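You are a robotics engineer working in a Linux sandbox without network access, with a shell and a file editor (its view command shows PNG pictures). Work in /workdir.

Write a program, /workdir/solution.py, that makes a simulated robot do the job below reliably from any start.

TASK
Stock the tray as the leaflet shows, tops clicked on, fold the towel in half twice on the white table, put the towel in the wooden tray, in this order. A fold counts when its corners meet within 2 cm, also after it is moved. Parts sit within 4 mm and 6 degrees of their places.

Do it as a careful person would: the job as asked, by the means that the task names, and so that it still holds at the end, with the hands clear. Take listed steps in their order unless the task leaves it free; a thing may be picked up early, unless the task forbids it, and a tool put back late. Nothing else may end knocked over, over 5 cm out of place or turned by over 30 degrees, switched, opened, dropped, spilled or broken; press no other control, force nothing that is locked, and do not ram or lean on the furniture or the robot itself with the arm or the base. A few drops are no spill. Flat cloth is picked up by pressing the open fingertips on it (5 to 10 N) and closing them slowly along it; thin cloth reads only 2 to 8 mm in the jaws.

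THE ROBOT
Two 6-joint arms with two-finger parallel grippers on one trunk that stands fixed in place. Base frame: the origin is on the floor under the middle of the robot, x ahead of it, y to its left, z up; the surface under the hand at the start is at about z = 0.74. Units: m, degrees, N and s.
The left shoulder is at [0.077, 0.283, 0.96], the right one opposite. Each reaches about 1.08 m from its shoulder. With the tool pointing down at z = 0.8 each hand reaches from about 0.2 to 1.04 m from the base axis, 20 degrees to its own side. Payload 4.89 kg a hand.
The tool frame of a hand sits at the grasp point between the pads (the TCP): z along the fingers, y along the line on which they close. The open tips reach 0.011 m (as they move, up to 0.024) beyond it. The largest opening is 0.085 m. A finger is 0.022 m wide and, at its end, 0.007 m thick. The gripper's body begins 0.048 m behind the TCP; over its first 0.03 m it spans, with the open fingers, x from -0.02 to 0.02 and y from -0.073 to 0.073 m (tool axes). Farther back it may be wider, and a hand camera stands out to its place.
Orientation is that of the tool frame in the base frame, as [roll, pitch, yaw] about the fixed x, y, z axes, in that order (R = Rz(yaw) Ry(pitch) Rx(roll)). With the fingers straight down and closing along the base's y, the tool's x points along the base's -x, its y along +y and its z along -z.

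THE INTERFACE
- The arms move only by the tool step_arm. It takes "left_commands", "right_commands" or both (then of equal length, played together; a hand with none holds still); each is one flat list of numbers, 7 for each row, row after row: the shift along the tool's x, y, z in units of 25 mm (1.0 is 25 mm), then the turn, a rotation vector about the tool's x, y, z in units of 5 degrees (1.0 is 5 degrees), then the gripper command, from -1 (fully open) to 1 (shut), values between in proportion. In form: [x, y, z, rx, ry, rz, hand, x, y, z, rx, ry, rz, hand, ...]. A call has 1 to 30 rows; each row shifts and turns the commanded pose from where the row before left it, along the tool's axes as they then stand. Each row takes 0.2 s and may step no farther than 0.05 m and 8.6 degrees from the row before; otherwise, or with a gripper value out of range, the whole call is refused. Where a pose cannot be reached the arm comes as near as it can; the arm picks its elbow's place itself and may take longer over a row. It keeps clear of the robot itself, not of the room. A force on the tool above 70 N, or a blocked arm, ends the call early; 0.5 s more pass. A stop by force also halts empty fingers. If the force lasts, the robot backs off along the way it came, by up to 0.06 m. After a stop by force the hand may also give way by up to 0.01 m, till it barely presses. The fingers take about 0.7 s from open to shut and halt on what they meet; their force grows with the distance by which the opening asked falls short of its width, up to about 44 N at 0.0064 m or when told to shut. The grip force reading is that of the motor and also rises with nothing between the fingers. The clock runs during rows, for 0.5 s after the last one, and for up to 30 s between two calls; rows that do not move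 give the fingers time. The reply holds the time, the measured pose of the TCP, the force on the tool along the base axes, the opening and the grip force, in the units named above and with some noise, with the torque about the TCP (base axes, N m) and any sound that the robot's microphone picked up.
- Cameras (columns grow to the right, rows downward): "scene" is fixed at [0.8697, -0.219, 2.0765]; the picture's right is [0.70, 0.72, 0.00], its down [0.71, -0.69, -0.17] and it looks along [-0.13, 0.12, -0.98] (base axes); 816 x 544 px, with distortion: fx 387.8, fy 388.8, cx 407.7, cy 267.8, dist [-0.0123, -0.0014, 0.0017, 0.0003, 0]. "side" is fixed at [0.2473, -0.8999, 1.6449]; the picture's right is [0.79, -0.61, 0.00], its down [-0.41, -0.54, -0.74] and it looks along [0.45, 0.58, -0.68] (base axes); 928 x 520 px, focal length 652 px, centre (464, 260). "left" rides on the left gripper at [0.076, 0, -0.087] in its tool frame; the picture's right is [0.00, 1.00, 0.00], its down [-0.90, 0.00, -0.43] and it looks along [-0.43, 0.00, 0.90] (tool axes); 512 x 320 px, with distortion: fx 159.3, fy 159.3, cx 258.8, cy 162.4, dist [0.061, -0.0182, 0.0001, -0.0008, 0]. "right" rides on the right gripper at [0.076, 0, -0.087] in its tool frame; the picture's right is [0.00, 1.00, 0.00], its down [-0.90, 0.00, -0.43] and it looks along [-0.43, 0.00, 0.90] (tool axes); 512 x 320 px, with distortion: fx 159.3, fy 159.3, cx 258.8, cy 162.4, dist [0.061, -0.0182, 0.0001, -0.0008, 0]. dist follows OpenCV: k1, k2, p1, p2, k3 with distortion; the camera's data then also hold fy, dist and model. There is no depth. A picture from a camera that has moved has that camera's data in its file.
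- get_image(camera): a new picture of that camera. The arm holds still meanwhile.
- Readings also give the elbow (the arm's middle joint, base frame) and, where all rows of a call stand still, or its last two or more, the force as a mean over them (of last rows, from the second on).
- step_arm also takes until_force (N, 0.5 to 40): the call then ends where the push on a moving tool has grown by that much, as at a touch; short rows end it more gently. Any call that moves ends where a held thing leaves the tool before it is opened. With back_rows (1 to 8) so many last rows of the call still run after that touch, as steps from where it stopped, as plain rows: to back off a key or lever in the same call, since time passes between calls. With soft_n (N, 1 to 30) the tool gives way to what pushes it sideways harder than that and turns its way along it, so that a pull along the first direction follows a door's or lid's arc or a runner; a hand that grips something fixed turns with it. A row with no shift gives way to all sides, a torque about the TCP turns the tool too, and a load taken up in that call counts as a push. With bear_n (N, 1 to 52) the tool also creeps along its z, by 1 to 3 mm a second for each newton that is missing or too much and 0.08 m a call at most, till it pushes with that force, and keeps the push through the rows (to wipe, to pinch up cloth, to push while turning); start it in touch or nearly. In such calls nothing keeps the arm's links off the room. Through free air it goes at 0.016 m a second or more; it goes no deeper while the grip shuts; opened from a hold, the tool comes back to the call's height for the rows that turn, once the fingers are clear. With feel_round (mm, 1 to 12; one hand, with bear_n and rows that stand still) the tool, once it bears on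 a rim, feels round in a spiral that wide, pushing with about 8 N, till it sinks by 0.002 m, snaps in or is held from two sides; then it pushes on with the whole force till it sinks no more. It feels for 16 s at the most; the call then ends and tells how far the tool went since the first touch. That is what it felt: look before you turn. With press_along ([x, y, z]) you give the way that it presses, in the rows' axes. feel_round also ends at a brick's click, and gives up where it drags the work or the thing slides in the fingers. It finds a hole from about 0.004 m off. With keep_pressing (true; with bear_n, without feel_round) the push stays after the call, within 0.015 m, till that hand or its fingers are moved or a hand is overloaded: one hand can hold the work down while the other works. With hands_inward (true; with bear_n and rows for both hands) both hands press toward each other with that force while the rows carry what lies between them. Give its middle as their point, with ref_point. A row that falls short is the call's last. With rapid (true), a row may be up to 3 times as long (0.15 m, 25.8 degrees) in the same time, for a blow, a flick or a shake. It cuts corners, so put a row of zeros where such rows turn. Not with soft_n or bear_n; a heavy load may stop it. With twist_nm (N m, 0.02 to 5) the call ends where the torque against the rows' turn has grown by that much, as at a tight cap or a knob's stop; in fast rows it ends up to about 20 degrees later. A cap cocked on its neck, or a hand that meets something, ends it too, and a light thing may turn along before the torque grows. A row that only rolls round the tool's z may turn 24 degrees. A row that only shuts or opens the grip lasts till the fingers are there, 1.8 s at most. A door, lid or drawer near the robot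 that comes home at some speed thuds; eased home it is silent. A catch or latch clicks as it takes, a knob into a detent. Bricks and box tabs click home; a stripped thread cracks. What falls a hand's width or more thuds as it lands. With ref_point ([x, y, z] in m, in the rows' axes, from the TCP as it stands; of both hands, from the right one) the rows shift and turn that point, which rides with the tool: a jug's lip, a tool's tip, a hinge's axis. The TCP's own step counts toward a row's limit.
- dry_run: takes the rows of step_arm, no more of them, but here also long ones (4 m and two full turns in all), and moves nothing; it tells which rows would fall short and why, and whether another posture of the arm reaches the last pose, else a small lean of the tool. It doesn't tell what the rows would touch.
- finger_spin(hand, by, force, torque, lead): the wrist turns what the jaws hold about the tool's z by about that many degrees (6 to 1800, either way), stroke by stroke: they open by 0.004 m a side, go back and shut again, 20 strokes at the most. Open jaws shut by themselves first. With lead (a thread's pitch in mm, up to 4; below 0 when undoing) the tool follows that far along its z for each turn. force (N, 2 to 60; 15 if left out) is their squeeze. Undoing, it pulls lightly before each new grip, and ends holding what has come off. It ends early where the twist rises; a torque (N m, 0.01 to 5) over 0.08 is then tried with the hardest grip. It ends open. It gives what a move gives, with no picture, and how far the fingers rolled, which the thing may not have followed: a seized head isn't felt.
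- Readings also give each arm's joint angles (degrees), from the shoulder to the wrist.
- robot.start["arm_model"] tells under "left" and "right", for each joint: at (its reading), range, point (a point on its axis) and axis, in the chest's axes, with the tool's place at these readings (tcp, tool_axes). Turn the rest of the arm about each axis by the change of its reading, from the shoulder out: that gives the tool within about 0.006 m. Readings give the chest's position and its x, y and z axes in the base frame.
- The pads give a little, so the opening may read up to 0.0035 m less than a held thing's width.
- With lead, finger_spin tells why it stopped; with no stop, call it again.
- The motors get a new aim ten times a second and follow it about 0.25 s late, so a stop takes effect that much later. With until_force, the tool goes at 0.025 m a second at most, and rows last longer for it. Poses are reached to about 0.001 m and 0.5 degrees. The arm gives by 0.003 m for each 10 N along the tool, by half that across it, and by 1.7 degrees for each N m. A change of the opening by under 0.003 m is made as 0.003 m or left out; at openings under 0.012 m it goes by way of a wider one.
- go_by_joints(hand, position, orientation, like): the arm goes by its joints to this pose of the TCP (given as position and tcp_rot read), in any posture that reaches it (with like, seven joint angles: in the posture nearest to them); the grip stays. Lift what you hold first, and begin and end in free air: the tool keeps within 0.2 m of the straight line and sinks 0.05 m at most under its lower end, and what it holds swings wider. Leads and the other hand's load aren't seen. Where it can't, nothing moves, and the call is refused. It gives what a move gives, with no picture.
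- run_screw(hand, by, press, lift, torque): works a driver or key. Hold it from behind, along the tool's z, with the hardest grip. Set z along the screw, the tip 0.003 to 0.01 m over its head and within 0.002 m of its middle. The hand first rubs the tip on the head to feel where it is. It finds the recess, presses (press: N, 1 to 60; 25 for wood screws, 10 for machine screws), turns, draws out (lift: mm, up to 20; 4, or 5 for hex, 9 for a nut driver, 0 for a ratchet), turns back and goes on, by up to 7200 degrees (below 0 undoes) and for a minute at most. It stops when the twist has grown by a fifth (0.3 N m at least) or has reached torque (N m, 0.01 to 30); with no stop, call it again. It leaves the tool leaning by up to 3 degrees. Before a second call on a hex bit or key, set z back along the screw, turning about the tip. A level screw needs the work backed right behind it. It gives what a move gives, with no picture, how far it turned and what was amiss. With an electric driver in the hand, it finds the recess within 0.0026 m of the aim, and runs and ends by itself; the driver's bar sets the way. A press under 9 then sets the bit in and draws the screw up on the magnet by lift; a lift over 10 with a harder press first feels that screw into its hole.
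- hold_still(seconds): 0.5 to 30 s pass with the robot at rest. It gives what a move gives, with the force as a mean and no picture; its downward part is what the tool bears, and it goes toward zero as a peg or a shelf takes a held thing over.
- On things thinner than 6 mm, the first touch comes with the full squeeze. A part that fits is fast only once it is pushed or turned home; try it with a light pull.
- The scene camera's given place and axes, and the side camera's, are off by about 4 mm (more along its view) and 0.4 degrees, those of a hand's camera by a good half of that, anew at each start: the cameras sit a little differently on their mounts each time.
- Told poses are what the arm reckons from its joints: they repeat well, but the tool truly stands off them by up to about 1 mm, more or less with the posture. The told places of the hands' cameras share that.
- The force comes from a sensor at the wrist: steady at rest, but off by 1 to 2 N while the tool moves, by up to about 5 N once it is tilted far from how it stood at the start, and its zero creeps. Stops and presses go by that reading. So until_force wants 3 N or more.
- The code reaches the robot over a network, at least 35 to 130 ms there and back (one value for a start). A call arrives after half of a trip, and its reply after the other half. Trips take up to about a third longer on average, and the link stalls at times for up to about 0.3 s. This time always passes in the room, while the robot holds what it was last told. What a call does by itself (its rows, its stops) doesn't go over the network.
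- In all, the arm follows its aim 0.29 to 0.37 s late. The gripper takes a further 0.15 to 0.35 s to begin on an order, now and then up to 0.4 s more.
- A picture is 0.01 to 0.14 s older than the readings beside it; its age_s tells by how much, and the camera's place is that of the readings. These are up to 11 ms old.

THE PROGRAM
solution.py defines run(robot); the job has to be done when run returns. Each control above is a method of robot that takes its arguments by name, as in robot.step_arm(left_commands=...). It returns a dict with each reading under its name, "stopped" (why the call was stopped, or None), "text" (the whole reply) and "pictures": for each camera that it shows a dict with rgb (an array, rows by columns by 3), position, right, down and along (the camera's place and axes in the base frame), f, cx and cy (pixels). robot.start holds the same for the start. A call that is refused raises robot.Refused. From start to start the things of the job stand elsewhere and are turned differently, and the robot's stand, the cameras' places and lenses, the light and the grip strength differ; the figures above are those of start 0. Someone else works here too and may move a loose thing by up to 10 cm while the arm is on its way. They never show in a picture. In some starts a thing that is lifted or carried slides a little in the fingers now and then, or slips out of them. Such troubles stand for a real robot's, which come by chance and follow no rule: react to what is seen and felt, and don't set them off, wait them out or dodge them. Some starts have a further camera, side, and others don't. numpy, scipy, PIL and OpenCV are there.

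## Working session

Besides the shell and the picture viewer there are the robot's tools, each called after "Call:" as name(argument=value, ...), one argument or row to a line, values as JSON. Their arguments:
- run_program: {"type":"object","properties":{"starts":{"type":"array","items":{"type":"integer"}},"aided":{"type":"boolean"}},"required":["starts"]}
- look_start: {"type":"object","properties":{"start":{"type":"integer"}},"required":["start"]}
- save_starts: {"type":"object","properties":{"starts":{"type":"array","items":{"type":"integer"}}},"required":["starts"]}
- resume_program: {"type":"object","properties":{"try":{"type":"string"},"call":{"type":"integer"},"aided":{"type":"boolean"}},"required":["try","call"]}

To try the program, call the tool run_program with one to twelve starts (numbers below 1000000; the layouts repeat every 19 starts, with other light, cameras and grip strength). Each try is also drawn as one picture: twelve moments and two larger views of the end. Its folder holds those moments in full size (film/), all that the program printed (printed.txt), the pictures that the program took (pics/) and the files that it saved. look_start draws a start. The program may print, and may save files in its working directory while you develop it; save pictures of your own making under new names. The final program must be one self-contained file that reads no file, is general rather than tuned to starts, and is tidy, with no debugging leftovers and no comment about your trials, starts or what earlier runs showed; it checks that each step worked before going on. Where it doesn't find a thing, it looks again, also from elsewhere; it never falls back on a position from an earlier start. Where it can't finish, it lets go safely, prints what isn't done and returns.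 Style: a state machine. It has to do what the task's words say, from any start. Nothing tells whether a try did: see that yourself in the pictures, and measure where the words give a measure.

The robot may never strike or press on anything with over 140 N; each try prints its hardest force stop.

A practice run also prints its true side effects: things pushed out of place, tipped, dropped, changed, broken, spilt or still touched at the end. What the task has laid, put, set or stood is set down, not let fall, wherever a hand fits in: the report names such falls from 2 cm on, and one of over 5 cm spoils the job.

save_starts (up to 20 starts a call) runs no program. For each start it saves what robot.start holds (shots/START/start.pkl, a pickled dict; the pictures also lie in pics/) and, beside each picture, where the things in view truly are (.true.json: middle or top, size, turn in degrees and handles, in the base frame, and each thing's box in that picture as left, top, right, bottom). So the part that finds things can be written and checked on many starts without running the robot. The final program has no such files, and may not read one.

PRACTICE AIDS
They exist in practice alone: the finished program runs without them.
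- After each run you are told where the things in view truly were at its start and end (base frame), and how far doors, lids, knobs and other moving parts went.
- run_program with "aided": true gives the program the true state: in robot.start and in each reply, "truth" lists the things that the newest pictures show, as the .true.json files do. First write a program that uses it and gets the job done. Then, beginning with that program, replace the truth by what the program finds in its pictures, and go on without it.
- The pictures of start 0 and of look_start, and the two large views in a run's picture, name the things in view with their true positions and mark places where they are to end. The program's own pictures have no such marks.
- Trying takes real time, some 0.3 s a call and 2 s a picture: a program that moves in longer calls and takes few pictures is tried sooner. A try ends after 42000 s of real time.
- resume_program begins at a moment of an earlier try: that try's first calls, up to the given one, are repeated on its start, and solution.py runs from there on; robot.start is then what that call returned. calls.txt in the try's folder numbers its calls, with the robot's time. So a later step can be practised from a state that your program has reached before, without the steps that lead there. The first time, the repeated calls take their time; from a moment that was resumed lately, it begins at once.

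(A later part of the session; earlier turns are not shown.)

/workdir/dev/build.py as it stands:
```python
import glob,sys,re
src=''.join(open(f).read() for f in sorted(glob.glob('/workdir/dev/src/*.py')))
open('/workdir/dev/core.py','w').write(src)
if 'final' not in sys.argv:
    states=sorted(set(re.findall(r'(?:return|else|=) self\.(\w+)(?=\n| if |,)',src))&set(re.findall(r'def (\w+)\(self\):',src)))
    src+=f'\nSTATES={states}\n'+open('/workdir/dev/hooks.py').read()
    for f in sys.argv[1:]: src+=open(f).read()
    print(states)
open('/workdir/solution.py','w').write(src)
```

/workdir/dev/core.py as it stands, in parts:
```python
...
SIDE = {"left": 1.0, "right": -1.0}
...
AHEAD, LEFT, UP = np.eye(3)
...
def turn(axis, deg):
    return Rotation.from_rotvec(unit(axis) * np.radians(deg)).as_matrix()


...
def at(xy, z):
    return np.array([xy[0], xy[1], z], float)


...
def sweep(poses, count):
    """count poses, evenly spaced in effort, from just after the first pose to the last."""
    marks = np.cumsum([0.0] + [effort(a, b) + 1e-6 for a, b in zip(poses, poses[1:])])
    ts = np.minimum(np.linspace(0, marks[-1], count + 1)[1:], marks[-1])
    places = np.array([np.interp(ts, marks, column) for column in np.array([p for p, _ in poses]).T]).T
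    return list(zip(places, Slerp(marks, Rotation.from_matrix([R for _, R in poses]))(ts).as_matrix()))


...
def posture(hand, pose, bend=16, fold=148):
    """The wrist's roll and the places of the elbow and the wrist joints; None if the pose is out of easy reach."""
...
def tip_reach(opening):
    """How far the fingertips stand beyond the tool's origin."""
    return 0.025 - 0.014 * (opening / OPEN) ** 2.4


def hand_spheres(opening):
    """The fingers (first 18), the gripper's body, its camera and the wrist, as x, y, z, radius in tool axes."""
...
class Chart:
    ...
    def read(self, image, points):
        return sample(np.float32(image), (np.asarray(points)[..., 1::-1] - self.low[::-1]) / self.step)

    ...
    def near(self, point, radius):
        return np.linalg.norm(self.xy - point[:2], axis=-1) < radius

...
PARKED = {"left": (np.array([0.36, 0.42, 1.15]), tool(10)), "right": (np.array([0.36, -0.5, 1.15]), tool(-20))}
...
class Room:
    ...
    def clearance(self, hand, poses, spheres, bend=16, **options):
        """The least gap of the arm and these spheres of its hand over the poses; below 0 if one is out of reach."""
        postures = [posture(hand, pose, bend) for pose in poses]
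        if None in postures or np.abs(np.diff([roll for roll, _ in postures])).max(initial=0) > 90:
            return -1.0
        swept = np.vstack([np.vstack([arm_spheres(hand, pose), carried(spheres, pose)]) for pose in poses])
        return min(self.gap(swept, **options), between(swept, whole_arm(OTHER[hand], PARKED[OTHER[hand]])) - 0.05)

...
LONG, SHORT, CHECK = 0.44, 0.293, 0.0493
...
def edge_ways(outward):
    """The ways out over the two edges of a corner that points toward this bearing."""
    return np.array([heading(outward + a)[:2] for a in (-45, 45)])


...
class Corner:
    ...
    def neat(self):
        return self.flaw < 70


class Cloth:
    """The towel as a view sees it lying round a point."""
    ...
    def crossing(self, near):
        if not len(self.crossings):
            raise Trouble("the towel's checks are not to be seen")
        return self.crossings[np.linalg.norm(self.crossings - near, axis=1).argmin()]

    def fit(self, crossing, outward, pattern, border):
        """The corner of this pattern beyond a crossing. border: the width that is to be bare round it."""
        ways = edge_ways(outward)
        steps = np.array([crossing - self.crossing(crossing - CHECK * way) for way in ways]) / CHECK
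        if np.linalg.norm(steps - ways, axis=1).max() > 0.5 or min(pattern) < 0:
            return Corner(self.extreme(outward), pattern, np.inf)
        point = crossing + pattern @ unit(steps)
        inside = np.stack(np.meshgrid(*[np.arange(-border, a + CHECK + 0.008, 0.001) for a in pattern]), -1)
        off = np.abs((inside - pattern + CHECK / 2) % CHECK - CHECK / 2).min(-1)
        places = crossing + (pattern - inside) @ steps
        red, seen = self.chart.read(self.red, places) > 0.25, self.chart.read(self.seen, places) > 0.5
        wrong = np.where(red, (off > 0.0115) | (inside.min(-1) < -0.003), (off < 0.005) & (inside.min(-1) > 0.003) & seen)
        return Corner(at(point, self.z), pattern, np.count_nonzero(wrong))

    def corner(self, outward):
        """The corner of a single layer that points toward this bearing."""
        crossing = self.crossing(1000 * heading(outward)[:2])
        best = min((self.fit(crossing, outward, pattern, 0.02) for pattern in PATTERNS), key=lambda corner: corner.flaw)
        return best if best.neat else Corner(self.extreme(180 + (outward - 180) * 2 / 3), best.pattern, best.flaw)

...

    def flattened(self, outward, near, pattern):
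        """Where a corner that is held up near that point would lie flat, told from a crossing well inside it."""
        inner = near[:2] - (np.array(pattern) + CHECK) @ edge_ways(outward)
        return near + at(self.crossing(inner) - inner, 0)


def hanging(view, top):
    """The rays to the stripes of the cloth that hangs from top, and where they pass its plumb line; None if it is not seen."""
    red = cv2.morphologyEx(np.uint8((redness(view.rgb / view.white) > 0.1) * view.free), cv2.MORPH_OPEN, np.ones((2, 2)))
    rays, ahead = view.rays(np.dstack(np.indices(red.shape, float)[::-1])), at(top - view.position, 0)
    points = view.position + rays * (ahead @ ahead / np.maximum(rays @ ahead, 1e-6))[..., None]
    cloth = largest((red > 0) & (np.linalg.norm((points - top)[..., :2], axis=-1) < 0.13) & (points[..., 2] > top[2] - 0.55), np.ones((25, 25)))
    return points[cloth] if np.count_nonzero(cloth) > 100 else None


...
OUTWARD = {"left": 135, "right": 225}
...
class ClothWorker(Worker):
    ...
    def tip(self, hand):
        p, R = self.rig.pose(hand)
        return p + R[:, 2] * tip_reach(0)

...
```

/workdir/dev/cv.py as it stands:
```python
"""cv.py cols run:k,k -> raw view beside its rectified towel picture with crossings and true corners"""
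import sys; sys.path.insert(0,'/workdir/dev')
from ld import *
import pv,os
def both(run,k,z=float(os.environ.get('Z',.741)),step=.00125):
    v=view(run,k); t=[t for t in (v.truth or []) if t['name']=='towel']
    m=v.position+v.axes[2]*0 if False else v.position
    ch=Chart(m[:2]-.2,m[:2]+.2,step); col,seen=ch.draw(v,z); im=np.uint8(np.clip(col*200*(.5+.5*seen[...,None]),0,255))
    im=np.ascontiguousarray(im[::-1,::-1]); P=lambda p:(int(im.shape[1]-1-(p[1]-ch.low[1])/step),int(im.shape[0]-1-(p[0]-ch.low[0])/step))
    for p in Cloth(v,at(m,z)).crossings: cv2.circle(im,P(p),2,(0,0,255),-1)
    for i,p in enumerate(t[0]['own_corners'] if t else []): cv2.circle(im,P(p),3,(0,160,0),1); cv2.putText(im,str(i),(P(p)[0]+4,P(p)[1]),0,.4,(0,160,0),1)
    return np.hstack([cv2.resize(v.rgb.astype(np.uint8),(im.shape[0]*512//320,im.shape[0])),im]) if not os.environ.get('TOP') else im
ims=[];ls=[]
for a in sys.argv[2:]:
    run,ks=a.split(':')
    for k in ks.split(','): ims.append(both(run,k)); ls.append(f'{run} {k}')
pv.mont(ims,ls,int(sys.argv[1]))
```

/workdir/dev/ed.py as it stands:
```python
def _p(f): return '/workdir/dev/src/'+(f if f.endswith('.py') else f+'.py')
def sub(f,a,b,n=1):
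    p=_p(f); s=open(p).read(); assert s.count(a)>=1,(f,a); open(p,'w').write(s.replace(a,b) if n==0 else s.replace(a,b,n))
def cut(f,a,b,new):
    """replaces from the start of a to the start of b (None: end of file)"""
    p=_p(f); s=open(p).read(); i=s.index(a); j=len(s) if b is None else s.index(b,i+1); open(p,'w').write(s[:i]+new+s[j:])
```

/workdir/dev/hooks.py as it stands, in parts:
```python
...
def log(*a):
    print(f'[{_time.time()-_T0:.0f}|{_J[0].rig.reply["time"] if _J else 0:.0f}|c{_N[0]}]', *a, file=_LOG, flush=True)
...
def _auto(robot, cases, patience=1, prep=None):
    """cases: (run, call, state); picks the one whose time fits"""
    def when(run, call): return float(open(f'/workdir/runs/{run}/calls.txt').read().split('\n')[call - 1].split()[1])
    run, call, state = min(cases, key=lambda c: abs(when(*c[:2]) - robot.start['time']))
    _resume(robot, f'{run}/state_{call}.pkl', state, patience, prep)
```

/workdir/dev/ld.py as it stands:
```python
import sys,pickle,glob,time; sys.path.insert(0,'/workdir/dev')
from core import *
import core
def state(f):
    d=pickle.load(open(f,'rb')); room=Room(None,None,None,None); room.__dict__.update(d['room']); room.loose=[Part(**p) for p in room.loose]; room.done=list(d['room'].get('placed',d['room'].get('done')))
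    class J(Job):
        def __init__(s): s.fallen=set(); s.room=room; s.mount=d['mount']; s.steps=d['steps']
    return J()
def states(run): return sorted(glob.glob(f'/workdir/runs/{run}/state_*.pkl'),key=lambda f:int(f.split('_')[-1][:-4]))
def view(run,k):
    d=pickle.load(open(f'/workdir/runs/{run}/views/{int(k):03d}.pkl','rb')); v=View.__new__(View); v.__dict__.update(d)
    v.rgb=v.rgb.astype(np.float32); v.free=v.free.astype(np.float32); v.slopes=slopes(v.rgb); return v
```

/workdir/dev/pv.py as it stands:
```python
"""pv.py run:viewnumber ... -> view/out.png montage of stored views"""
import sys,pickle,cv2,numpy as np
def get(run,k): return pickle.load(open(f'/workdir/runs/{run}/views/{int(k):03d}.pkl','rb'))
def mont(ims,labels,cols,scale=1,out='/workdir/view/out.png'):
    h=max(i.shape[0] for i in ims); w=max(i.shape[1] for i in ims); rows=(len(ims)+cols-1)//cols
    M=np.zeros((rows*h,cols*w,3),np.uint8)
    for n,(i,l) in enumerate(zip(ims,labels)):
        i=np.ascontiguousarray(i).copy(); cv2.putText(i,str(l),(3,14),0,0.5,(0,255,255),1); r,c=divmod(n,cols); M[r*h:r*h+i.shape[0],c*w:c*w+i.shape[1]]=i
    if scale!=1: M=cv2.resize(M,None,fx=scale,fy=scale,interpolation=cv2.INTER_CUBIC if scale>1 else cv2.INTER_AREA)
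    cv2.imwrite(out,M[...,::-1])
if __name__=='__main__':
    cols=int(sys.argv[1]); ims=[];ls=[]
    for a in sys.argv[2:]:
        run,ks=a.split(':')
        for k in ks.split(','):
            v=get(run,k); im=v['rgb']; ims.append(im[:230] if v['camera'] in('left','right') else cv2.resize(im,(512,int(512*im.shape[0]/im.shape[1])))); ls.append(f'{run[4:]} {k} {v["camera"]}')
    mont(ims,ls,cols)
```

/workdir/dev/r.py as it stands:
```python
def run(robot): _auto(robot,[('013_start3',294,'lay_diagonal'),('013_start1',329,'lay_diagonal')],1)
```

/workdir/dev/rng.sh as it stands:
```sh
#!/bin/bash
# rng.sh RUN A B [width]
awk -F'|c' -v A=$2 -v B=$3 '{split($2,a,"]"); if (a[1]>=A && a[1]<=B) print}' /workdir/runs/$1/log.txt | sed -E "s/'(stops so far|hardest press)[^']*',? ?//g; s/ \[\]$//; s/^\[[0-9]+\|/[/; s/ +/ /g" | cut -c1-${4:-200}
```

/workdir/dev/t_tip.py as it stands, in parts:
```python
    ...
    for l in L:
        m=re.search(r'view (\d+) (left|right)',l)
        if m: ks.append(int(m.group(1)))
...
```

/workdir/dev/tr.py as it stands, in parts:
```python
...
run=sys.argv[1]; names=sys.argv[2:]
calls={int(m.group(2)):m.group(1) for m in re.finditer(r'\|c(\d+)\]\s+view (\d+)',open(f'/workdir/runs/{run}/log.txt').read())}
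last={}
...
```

View /workdir/view/out.png

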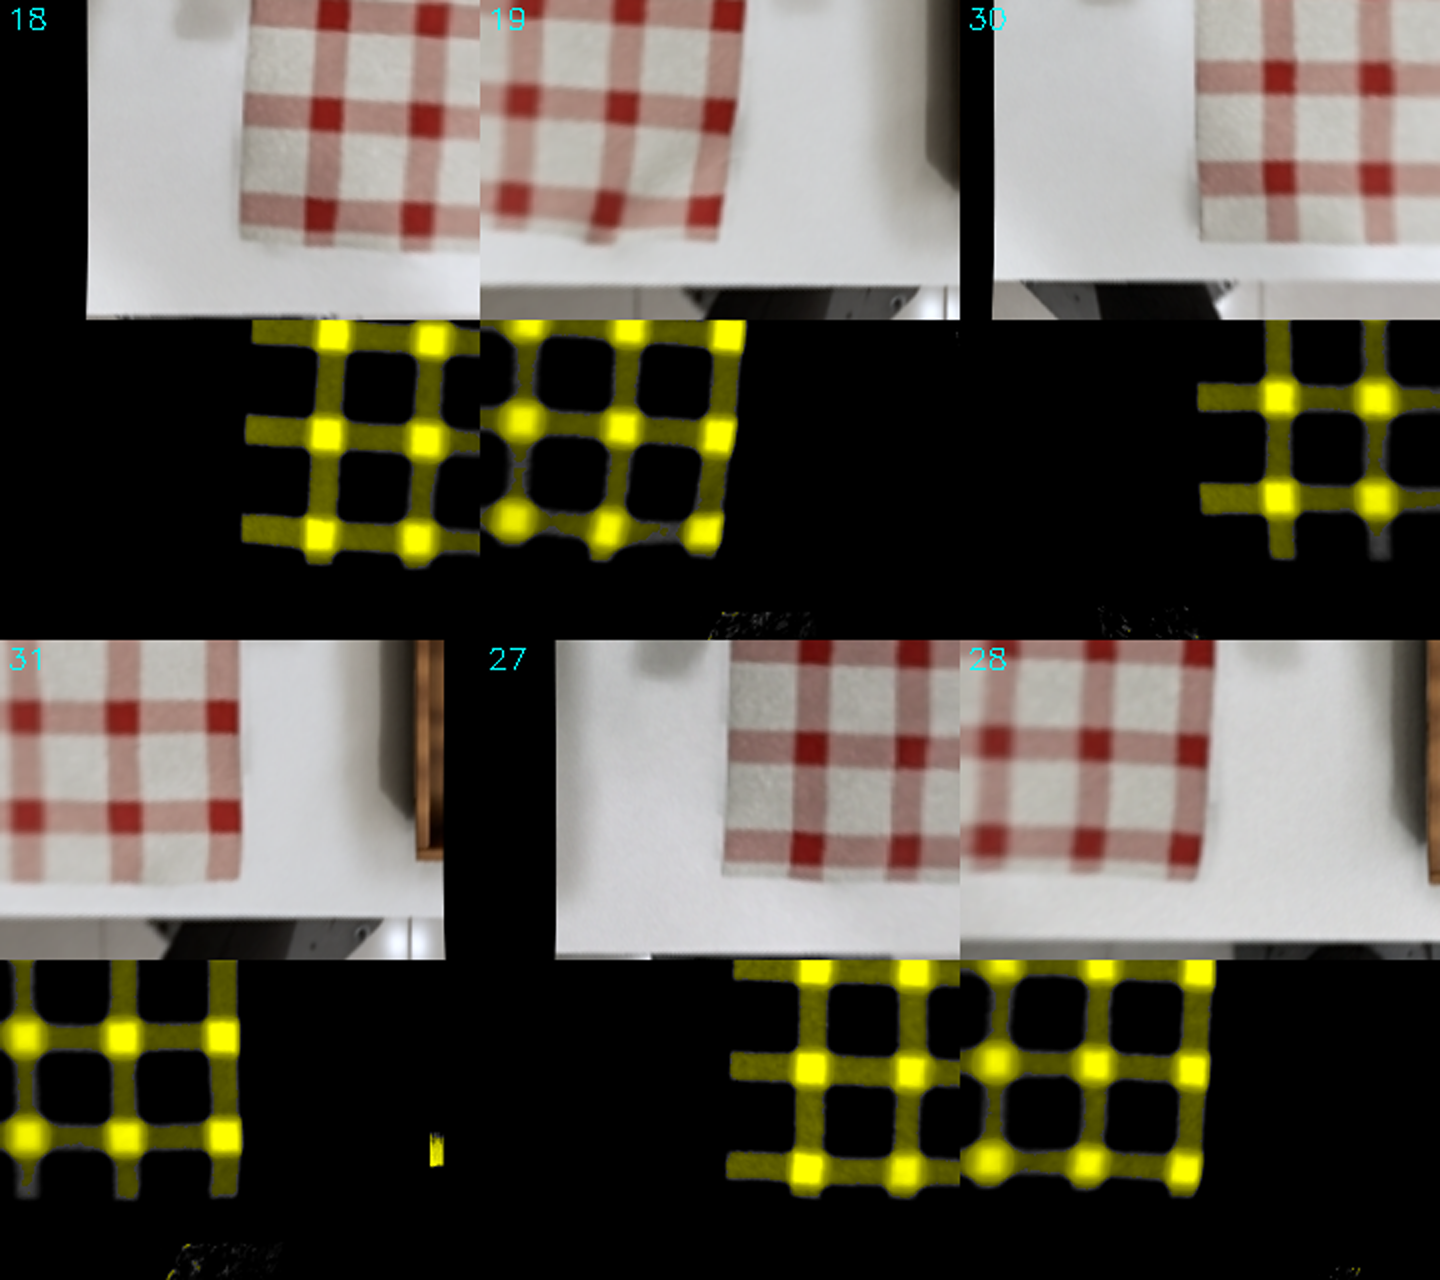

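```bash
cd /workdir && dev/rng.sh 015_start1 93 105; TOP=1 python dev/cv.py 4 015_start1:25,26,30,31
```

```text
[902|c93] view 24 scene
[902|c93] TRUE [[286,-151,24],[283,136,35],[-11,168,-122],[-5,-125,-133]] L:c1[0, 1, -26] R:c0[18, 0, -18]
[902|c93] STATE fold_over
[902|c94] view 25 left
[902|c94] flattened 45.0 [798, 264, 741] near [842, 265, 741] c1 err [-20, 10, -34]
[902|c95] view 26 right
[902|c95] flattened -45.0 [836, -25, 741] near [846, -29, 741] c0 err [15, 8, -24]
[902|c96] step_arm 25 L [728.7, 257.1, 928.2] F[-0.4, -0.2, 0.1] w2.0 R [727.9, -19.4, 928.1] F[-0.4, -0.4, 0.6] w1.6 
[908|c97] view 27 left
[908|c98] view 28 right
[908|c98] corner 135 [576, 278, 741] (0.039, 0.015) flaw 1 c2 err [1, -5, 0]
[908|c98] corner 225 [565, -8, 741] (0.015, 0.0075) flaw 54 c3 err [-1, 1, -1]
[908|c99] step_arm 21 L [537.5, 270.8, 773.1] F[0.0, -1.6, -2.1] w1.6 R [561.3, -3.6, 772.4] F[0.3, 0.9, 1.1] w1.6 
[913|c100] step_arm 4 L [549.3, 270.7, 781.2] F[-0.4, -1.1, -2.2] w29.6 R [573.1, -3.8, 780.9] F[-0.2, 0.6, 1.4] w29.6 
[915|c101] step_arm 4 L [504.6, 270.1, 781.5] F[-0.1, -0.7, -1.7] w29.6 R [528.9, -4.2, 781.6] F[0.3, 0.9, 0.7] w29.6 
[917|c102] view 29 scene
[917|c102] TRUE [[0,-133,17],[-9,155,-1],[30,165,1],[33,-127,1]]
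[917|c102] STATE check_fold
[917|c103] step_arm 15 L [651.2, 305.6, 940.6] F[-0.5, -0.2, 0.1] w29.6 R [640.8, -34.4, 939.4] F[-1.2, 0.4, -0.1] w29.6 
[921|c104] view 30 left
[921|c105] view 31 right
[921|c105] uppermost 135 [526, 275, 744] [39, 30] flaw 2 c1 err [0, 2, 5]
[921|c105] uppermost 225 [534, -15, 744] [30, 8] flaw 53 c0 err [1, 2, 0]
[921|c105] TROUBLE in check_fold the corners of the fold do not meet
[921|c105] STATE regroup
```

View /workdir/view/out.png

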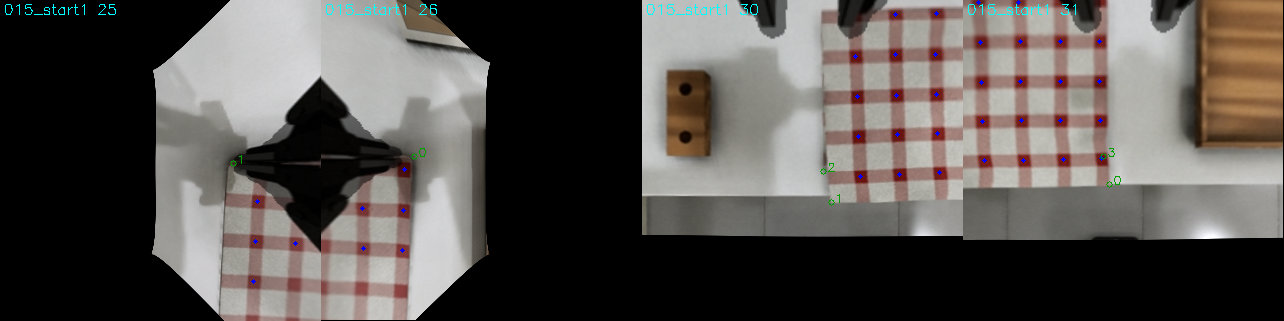

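```bash
cd /workdir && python - <<'E'
import sys; sys.path.insert(0,'dev')
from ed import *
sub('f_cloth','''        red, seen = self.chart.read(self.red, places) > 0.25, self.chart.read(self.seen, places) > 0.5
        wrong = np.where(red, (off > 0.0115) | (inside.min(-1) < -0.003), (off < 0.005) & (inside.min(-1) > 0.003) & seen)
''','''        red, seen = self.chart.read(self.red, places), self.chart.read(self.seen, places) > 0.5
        stripe, bare = (off < 0.005) & (inside.min(-1) > 0.003), (off > 0.0115) | (inside.min(-1) < -0.003)
        wrong = stripe & seen & (red < 0.07) | bare & (red > 0.3)
''')
sub('f_cloth','''        return near + at(self.crossing(inner) - inner, 0)
''','''        return near + at((self.crossing(inner) - inner + CHECK / 2) % CHECK - CHECK / 2, 0)
''')
E
python dev/build.py dev/r.py >/dev/null; cat > dev/fl.py <<'E'
"""fl.py runs -> re-scores the logged corner() calls"""
import sys,re; sys.path.insert(0,'/workdir/dev')
from ld import *
for run in sys.argv[1:]:
    last={}; out=[]
    for l in open(f'/workdir/runs/{run}/log.txt'):
        m=re.search(r'view (\d+) (left|right)',l)
        if m: last[m.group(2)]=int(m.group(1)); newest=int(m.group(1))
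        m=re.search(r'corner ([\d.]+) \[(\d+), (-?\d+).*flaw (\S+)',l)
        if m:
            o=float(m.group(1)); k={135:last.get('left'),225:last.get('right')}.get(o,newest); v=view(run,k)
            p=np.array([int(m.group(2))/1000,int(m.group(3))/1000,.741]); c=np.array([t for t in v.truth if t['name']=='towel'][0]['own_corners'])
            r=Cloth(v,p).corner(o); d=r.point-c[np.linalg.norm(c-r.point,axis=1).argmin()]
            out.append(f'{k}:{m.group(4)}>{r.flaw}{np.round(d*1000).astype(int).tolist()}'.replace(' ',''))
    print(run,*out)
E
python dev/fl.py 014_start3 015_start1
```

```text
014_start3 4:0>0[2,0,0] 8:48>0[1,-2,0] 9:43>0[0,-1,0] 18:13>0[-1,-1,0] 19:188>0[0,2,0] 22:35>0[0,1,0] 23:17>0[1,1,0] 30:196>8[2,-1,0] 31:26>0[2,-1,0] 34:38>0[2,-1,0] 35:28>0[2,-1,0] 42:18>0[-2,1,0] 43:103>0[0,2,0] 46:14>0[-1,1,0] 47:91>0[1,2,0] 57:60>0[5,0,0] 58:3>0[2,-1,0] 65:11>0[1,0,0] 66:165>0[0,2,0] 69:0>0[2,0,0] 70:46>0[1,1,0] 77:130>6[3,0,0] 78:51>0[2,1,0] 81:44>0[4,1,0] 82:8>0[2,0,0] 101:0>0[-1,0,-3] 105:17>0[3,-1,0] 106:43>0[2,1,-1] 115:1>0[1,-1,0] 116:169>0[2,2,0] 119:0>0[1,-1,0] 120:26>0[4,1,0] 127:10>0[1,0,0] 128:73>0[3,1,0] 131:2>0[2,1,0] 132:49>0[4,1,0]
015_start1 4:0>0[1,-1,0] 8:39>0[0,-1,-6] 9:75>0[0,1,-1] 17:26>0[1,3,0] 18:49>0[1,1,-1] 27:1>0[1,-5,0] 28:54>0[-1,1,-1] 74:3>0[3,0,-1]
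```

```bash
cd /workdir && python - <<'E'
import sys; sys.path.insert(0,'dev')
from ed import *
sub('f_cloth','return self.flaw < 70','return self.flaw < 50')
E
cat > dev/r.py <<'E'
def run(robot): _auto(robot,[('013_start3',294,'lay_diagonal'),('013_start1',329,'lay_diagonal')],0)
E
cat > dev/tl.sh <<'E'
#!/bin/bash
# tl.sh RUN [from-state] -> the towel part of a log, short
grep -v -E "step_arm|view" /workdir/runs/$1/log.txt | awk -v S="STATE ${2:-}" 'index($0,S){p=1} p' | sed -E 's/^\[[0-9]+\|/[/; s/ +/ /g; s/, /,/g; s/ \[\]$//' | uniq | cut -c1-150
E
chmod +x dev/tl.sh; python dev/build.py dev/r.py >/dev/null
```

```text
(no output)
```

Call:
resume_program(
  try="013_start3",
  call=294,
  aided=true,
)

```text
start 3: the program ran to its end; ended at 837 s after 111 calls; force stops 0; side effects: none; picture: runs/016_start3/film.png
truly, at the start (base frame, m): oil cruet middle [0.581, 0.152, 0.791], turned 176.0 degrees; vinegar cruet middle [0.51, 0.206, 0.791], turned -77.0 degrees; salt shaker middle [0.926, 0.135, 0.77], turned -90.0 degrees; pepper shaker middle [0.507, 0.385, 0.77], turned 2.0 degrees; pourer middle [0.601, 0.436, 0.75], turned 146.0 degrees; pourer middle [0.438, 0.206, 0.75], turned -179.0 degrees; shaker top middle [0.816, 0.172, 0.748], turned 141.0 degrees; shaker top middle [0.816, 0.328, 0.748], turned 159.0 degrees; towel middle [0.581, -0.039, 0.763], its own corners [[0.563, -0.152, 0.741], [0.649, -0.088, 0.741], [0.644, 0.097, 0.769], [0.516, -0.048, 0.743]], 23% lying open; white table top [0.784, -0.12, 0.74], turned -90.0 degrees; wooden tray top [0.585, -0.415, 0.746], turned -90.0 degrees; pourer holder middle [0.534, 0.295, 0.75], turned -90.0 degrees; wooden tray middle [0.619, -0.415, 0.753], turned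 -90.0 degrees; leaflet middle [0.91, -0.223, 0.873], turned -90.0 degrees
truly, at the end (base frame, m): oil cruet middle [0.722, -0.316, 0.797], turned -170.0 degrees; vinegar cruet middle [0.722, -0.382, 0.797], turned -62.0 degrees; salt shaker middle [0.722, -0.448, 0.776], turned -76.0 degrees; pepper shaker middle [0.721, -0.514, 0.776], turned 17.0 degrees; pourer middle [0.722, -0.382, 0.862], turned 173.0 degrees; pourer middle [0.722, -0.316, 0.862], turned -169.0 degrees; shaker top middle [0.722, -0.448, 0.807], turned 156.0 degrees; shaker top middle [0.721, -0.514, 0.807], turned 169.0 degrees; towel middle [0.529, -0.039, 0.744], its own corners [[0.464, 0.061, 0.745], [0.469, 0.08, 0.741], [0.467, 0.079, 0.743], [0.461, 0.053, 0.744]], 27% lying open; white table top [0.784, -0.12, 0.74], turned -90.0 degrees; wooden tray top [0.585, -0.415, 0.746], turned -90.0 degrees; pourer holder middle [0.534, 0.295, 0.75], turned -90.0 degrees
the corners of the fold do not meet
Not done: a fold of the towel, the towel in the tray
no clear way for the left hand
```

```bash
cd /workdir; head -1 runs/016_start3/log.txt; dev/tl.sh 016_start3
```

```text
[847|622|c0] STATE lay_diagonal []
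[622|c0] STATE lay_diagonal
[633|c3] stretch 497
[643|c6] TRUE [[271,-186,107],[248,17,1],[264,304,78],[177,187,1]] L:c2[26,-5,9] R:c0[20,0,-20]
[643|c6] STATE take_flap
[649|c12] corner 168.0 [612,157,742] (0.015,0.0075) flaw 0 c3 err [2,-1,1]
[659|c15] pinch right True [646,150,742] 2.0
[659|c16] TRUE [[318,-203,18],[231,23,2],[272,307,18],[191,185,1]] L:c2[27,-1,9] R:c3[3,21,0]
[659|c16] STATE spread
[668|c19] stretch 191
[686|c24] TRUE [[15,-125,1],[63,164,1],[180,119,153],[179,-82,147]] L:c2[27,5,6] R:c3[4,15,19]
[686|c24] STATE leave_flat
[692|c28] TRUE [[15,-125,1],[63,164,1],[275,122,46],[249,-91,17]]
[692|c28] STATE take_edge
[695|c31] corner 135 [499,130,741] (0.039,0.0305) flaw 0 c1 err [1,-1,0]
[695|c31] corner 225 [451,-159,741] (0.0305,0.0075) flaw 0 c0 err [1,-1,0]
[704|c38] flattened 135 [420,106,741] near [427,104,741] c1 err [-7,3,18]
[704|c38] flattened 225 [425,-187,741] near [426,-188,741] c0 err [1,1,0]
[713|c45] flattened 135 [418,110,741] near [428,110,741] c1 err [-10,1,18]
[713|c45] flattened 225 [420,-181,741] near [421,-182,741] c0 err [1,0,7]
[724|c50] scoop True [2.0,1.7]
[724|c51] TRUE [[-5,-146,22],[-11,137,30],[235,153,7],[209,-79,17]] L:c1[9,0,-28] R:c0[16,1,-20]
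[724|c51] STATE lay_out
[732|c54] stretch 256
[744|c58] TRUE [[285,-151,27],[284,144,38],[2,171,-114],[9,-114,-124]] L:c1[8,-1,-29] R:c0[17,1,-19]
[744|c58] STATE fold_over
[744|c59] flattened 45.0 [752,115,741] near [745,114,741] c1 err [32,4,-37]
[744|c60] flattened -45.0 [737,-177,741] near [746,-181,741] c0 err [17,7,-26]
[750|c63] corner 135 [476,129,741] (0.039,0.015) flaw 0 c2 err [-2,-3,0]
[750|c63] corner 225 [467,-157,741] (0.015,0.0075) flaw 0 c3 err [1,2,0]
[762|c67] TRUE [[23,-127,2],[39,163,1],[42,165,1],[32,-128,1]]
[762|c67] STATE check_fold
[766|c70] uppermost 135 [476,132,744] [39,30] flaw 17 c2 err [-1,0,3]
[766|c70] uppermost 225 [459,-161,744] [30,8] flaw 5 c0 err [1,-1,2]
[766|c70] STATE turn_round
[779|c75] TRUE [[30,108,1],[322,115,1],[324,112,1],[29,99,1]]
[779|c75] STATE take_edge
[781|c78] stacked 135 [465,74,744] [30,57] flaw 6.0 c0 err [0,-1,3]
[781|c78] stacked 225 [469,-138,744] [59,36] flaw 4.4 c3 err [5,-204,3]
[791|c85] flattened 135 [418,74,744] near [416,76,744] c0 err [-1,-2,9]
[791|c85] flattened 225 [418,-140,744] near [416,-139,744] c3 err [0,-207,10]
[802|c90] scoop True [2.4,3.1]
[802|c91] TRUE [[-10,105,30],[273,106,1],[275,103,1],[-9,96,27]] L:c3[5,-1,-23] R:c3[-180,1,27]
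[802|c91] STATE lay_out
[808|c94] stretch 175
[818|c98] TRUE [[285,106,36],[27,113,3],[24,112,4],[284,96,35]] L:c3[4,0,-23] R:c3[-181,0,26]
[818|c98] STATE fold_over
[818|c99] flattened 45.0 [752,88,744] near [744,71,744] c0 err [32,15,-32]
[818|c100] flattened -45.0 [755,-125,744] near [745,-137,744] c3 err [36,-188,-31]
[822|c103] stacked 135 [461,78,744] [15,39] flaw 0.0 c1 err [-1,-2,1]
[822|c103] stacked 225 [459,-144,744] [39,59] flaw 2.2 c2 err [0,-223,0]
[830|c107] TRUE [[29,94,5],[34,113,1],[32,112,3],[26,86,4]]
[830|c107] STATE check_fold
[834|c110] uppermost 135 [464,64,747] [30,57] flaw 7 c0 err [0,3,2]
[834|c110] uppermost 225 [465,-158,747] [59,36] flaw 28 c3 err [4,-211,3]
[834|c110] TROUBLE in check_fold the corners of the fold do not meet
```

```bash
cd /workdir && python - <<'E'
import sys; sys.path.insert(0,'dev')
from ed import *
cut('f_cloth','    def flattened(','\n\ndef hanging','''    def skew(self, near):
        """By how many degrees the stripes near a point are turned from the base's axes."""
        close = self.crossings[np.linalg.norm(self.crossings - near[:2], axis=1) < 0.125] @ [1, 1j]
        steps = (close[:, None] - close).ravel()
        return np.degrees(np.angle(np.sum(steps[np.abs(np.abs(steps) - CHECK) < 0.006] ** 4))) / 4

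    def flattened(self, outward, near, pattern):
        """Where a corner that droops or is held up near that point would lie flat, told from a crossing well inside it."""
        ways = edge_ways(outward + self.skew(near))
        inner = near[:2] - (np.array(pattern) + CHECK) @ ways
        return near + at(((ways @ (self.crossing(inner) - inner) + CHECK / 2) % CHECK - CHECK / 2) @ ways, 0)

    def beyond(self, side, tip, pattern):
        """How far the corner that is held at tip reaches beyond it, ahead and to the left, along the stripes."""
        axes = turn(UP, self.skew(tip))
        ahead = (self.flattened(45 * side, at(tip + [0.025, 0.015 * side, 0], self.z), pattern) - tip) @ axes[:, 0]
        along, across = ((self.points - tip[:2]) @ axes[:2, :2]).T
        return ahead, side * np.sort(side * across[(along > -0.1) & (along < -0.025)])[-20:].mean()
''')
E
python dev/build.py dev/r.py >/dev/null; cat > dev/hb.py <<'E'
"""hb.py runs -> held offsets from the views against the truth"""
import sys,re; sys.path.insert(0,'/workdir/dev')
from ld import *
for run in sys.argv[1:]:
    L=open(f'/workdir/runs/{run}/log.txt').read().split('\n'); pats={}
    for i,l in enumerate(L):
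        m=re.search(r'(corner|stacked) (135|225) .*? [\(\[]([\d.]+), ([\d.]+)[\)\]] flaw',l)
        if m and state_=='take_edge': pats[int(m.group(2))]=tuple(float(x)/(1000 if m.group(1)=='stacked' else 1) for x in m.group(3,4)); z=.744 if m.group(1)=='stacked' else .741
        m=re.search(r'STATE (\w+)',l)
        if m: state_=m.group(1)
        if 'STATE fold_over' in l:
            ks=[int(re.search(r'view (\d+)',x).group(1)) for x in L[i:i+5] if ' view ' in x][:2]; out=[]
            for k in ks:
                v=view(run,k); h=v.camera; p,R=v.poses[h]; tip=p+R[:,2]*tip_reach(0); c=np.array([t for t in v.truth if t['name']=='towel'][0]['own_corners'])
                d=((c-tip)@R)[np.linalg.norm(c-tip,axis=1)<.06]
                cl=Cloth(v,at(tip,z))
                try: r=np.round(np.array(cl.beyond(SIDE[h],tip,pats[OUTWARD[h]][::-1]))*1000)
                except Trouble: r=None
                out.append(f'{h[0]} skew {cl.skew(tip):.1f} est {r} true {np.round(np.c_[-d[:,2],d[:,0]*SIDE[h]]*1000).tolist()}')
            print(run,*out)
E
python dev/hb.py 014_start3 015_start1 016_start3; cat > /tmp/t.py <<'E'
import sys,re; sys.path.insert(0,'/workdir/dev')
from ld import *
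J=state(states('016_start3')[-1]); v=view('016_start3',len(glob.glob('/workdir/runs/016_start3/views/*')))
s=v.poses['left']; g=PARKED['left']; print(s,J.room.towel.shape, posture('left',s,6), posture('left',g,6))
for pose in sweep([s,g],6): print(pose[0], J.room.clearance('left',[pose],hand_spheres(.085),6))
E
python /tmp/t.py
```

```text
014_start3 l skew -4.0 est [31. 16.] true [[29.0, -0.0]] r skew -5.4 est [ 16. -21.] true [[17.0, -19.0]]
014_start3 l skew 0.6 est [18. 20.] true [[10.0, 17.0]] r skew 0.8 est [ 16. -11.] true [[12.0, -10.0]]
014_start3 l skew -4.4 est [35. 19.] true [[24.0, 7.0]] r skew -5.1 est [ 15. -21.] true [[15.0, -19.0]]
014_start3 l skew -3.0 est [30. 17.] true [[27.0, 0.0]] r skew -2.3 est [ 17. -18.] true [[20.0, -18.0]]
014_start3 l skew 0.0 est [16. 20.] true [[19.0, 16.0]] r skew 0.0 est [ 15. -12.] true [[21.0, -8.0]]
014_start3 l skew -3.3 est [33. 18.] true [[27.0, 8.0]] r skew 0.0 est [ 17. -17.] true [[15.0, -17.0]]
014_start3 l skew -0.3 est [33. 22.] true [[29.0, 12.0]] r skew 0.0 est [ 31. -13.] true [[25.0, -8.0]]
014_start3 l skew 0.1 est [14. 17.] true [[17.0, 15.0]] r skew 0.0 est None true [[23.0, -10.0]]
015_start1 l skew -3.0 est [29. 15.] true [[26.0, 0.0]] r skew -1.5 est [ 14. -18.] true [[19.0, -17.0]]
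016_start3 l skew -3.2 est [31. 18.] true [[29.0, 8.0]] r skew -3.0 est [ 17. -18.] true [[19.0, -17.0]]
016_start3 l skew -3.1 est [36. 22.] true [[27.0, 13.0], [23.0, 4.0]] r skew 0.7 est [ 35. -24.] true []
(array([0.5371, 0.1371, 0.9402]), array([[-0.99998477, -0.00522365,  0.00178182],
       [-0.00523596,  0.99996199, -0.00697203],
       [-0.00174533, -0.00698125, -0.99997411]])) (0, 4) (np.float64(-16.827098545450248), array([[0.15145612, 0.39286293, 1.37415499],
       [0.47692766, 0.28898663, 1.18182458],
       [0.49200424, 0.33979703, 1.18182458],
       [0.44080077, 0.16723341, 1.18182458],
       [0.5366688 , 0.13878723, 1.18219373]])) (np.float64(16.530021018021174), array([[-0.13487622,  0.32271078,  1.32494255],
       [ 0.21380329,  0.48896029,  1.392     ],
       [ 0.19012996,  0.53637941,  1.392     ],
       [ 0.27052996,  0.37533333,  1.392     ],
       [ 0.36      ,  0.42      ,  1.392     ]]))
[0.50758333 0.18425    0.97516667] 0.0846370732181313
[0.47806667 0.2314     1.01013333] 0.07392337040602265
[0.44855 0.27855 1.0451 ] 0.036763994907752784
[0.41903333 0.3257     1.08006667] 0.004125000837807813
[0.38951667 0.37285    1.11503333] -0.021656763346594
[0.36 0.42 1.15] -0.0385584028647738
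```

```bash
cd /workdir && grep -A3 "STATE fold_over" runs/014_start3/log.txt | grep "view.*right" | awk '{print $3}' | tr '\n' ' '; grep -A3 "STATE fold_over" runs/016_start3/log.txt | grep "view" | awk '{print $3}' | tr '\n' ' '; python dev/cv.py 2 014_start3:76,114,126,140 016_start3:33,34
```

```text
17 29 41 64 76 114 126 138 16 17 30 31 Traceback (most recent call last):
  File "/workdir/dev/cv.py", line 16, in <module>
    for k in ks.split(','): ims.append(both(run,k)); ls.append(f'{run} {k}')
                                       ~~~~^^^^^^^
  File "/workdir/dev/cv.py", line 6, in both
    v=view(run,k); t=[t for t in (v.truth or []) if t['name']=='towel']
  File "/workdir/dev/ld.py", line 11, in view
    d=pickle.load(open(f'/workdir/runs/{run}/views/{int(k):03d}.pkl','rb')); v=View.__new__(View); v.__dict__.update(d)
                  ~~~~^^^^^^^^^^^^^^^^^^^^^^^^^^^^^^^^^^^^^^^^^^^^^^^^^^^^
FileNotFoundError: [Errno 2] No such file or directory: '/workdir/runs/014_start3/views/140.pkl'
```

View /workdir/view/out.png

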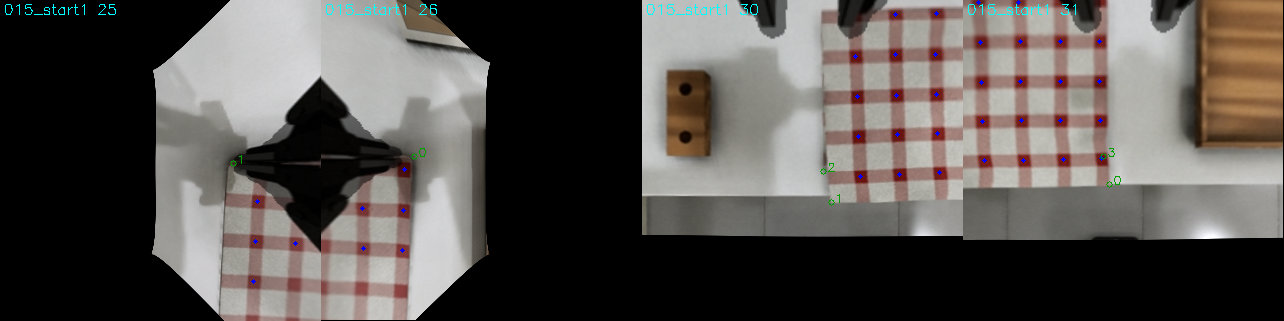

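```bash
cd /workdir && python dev/cv.py 2 014_start3:126,138 016_start3:30,31
```

```text
(no output)
```

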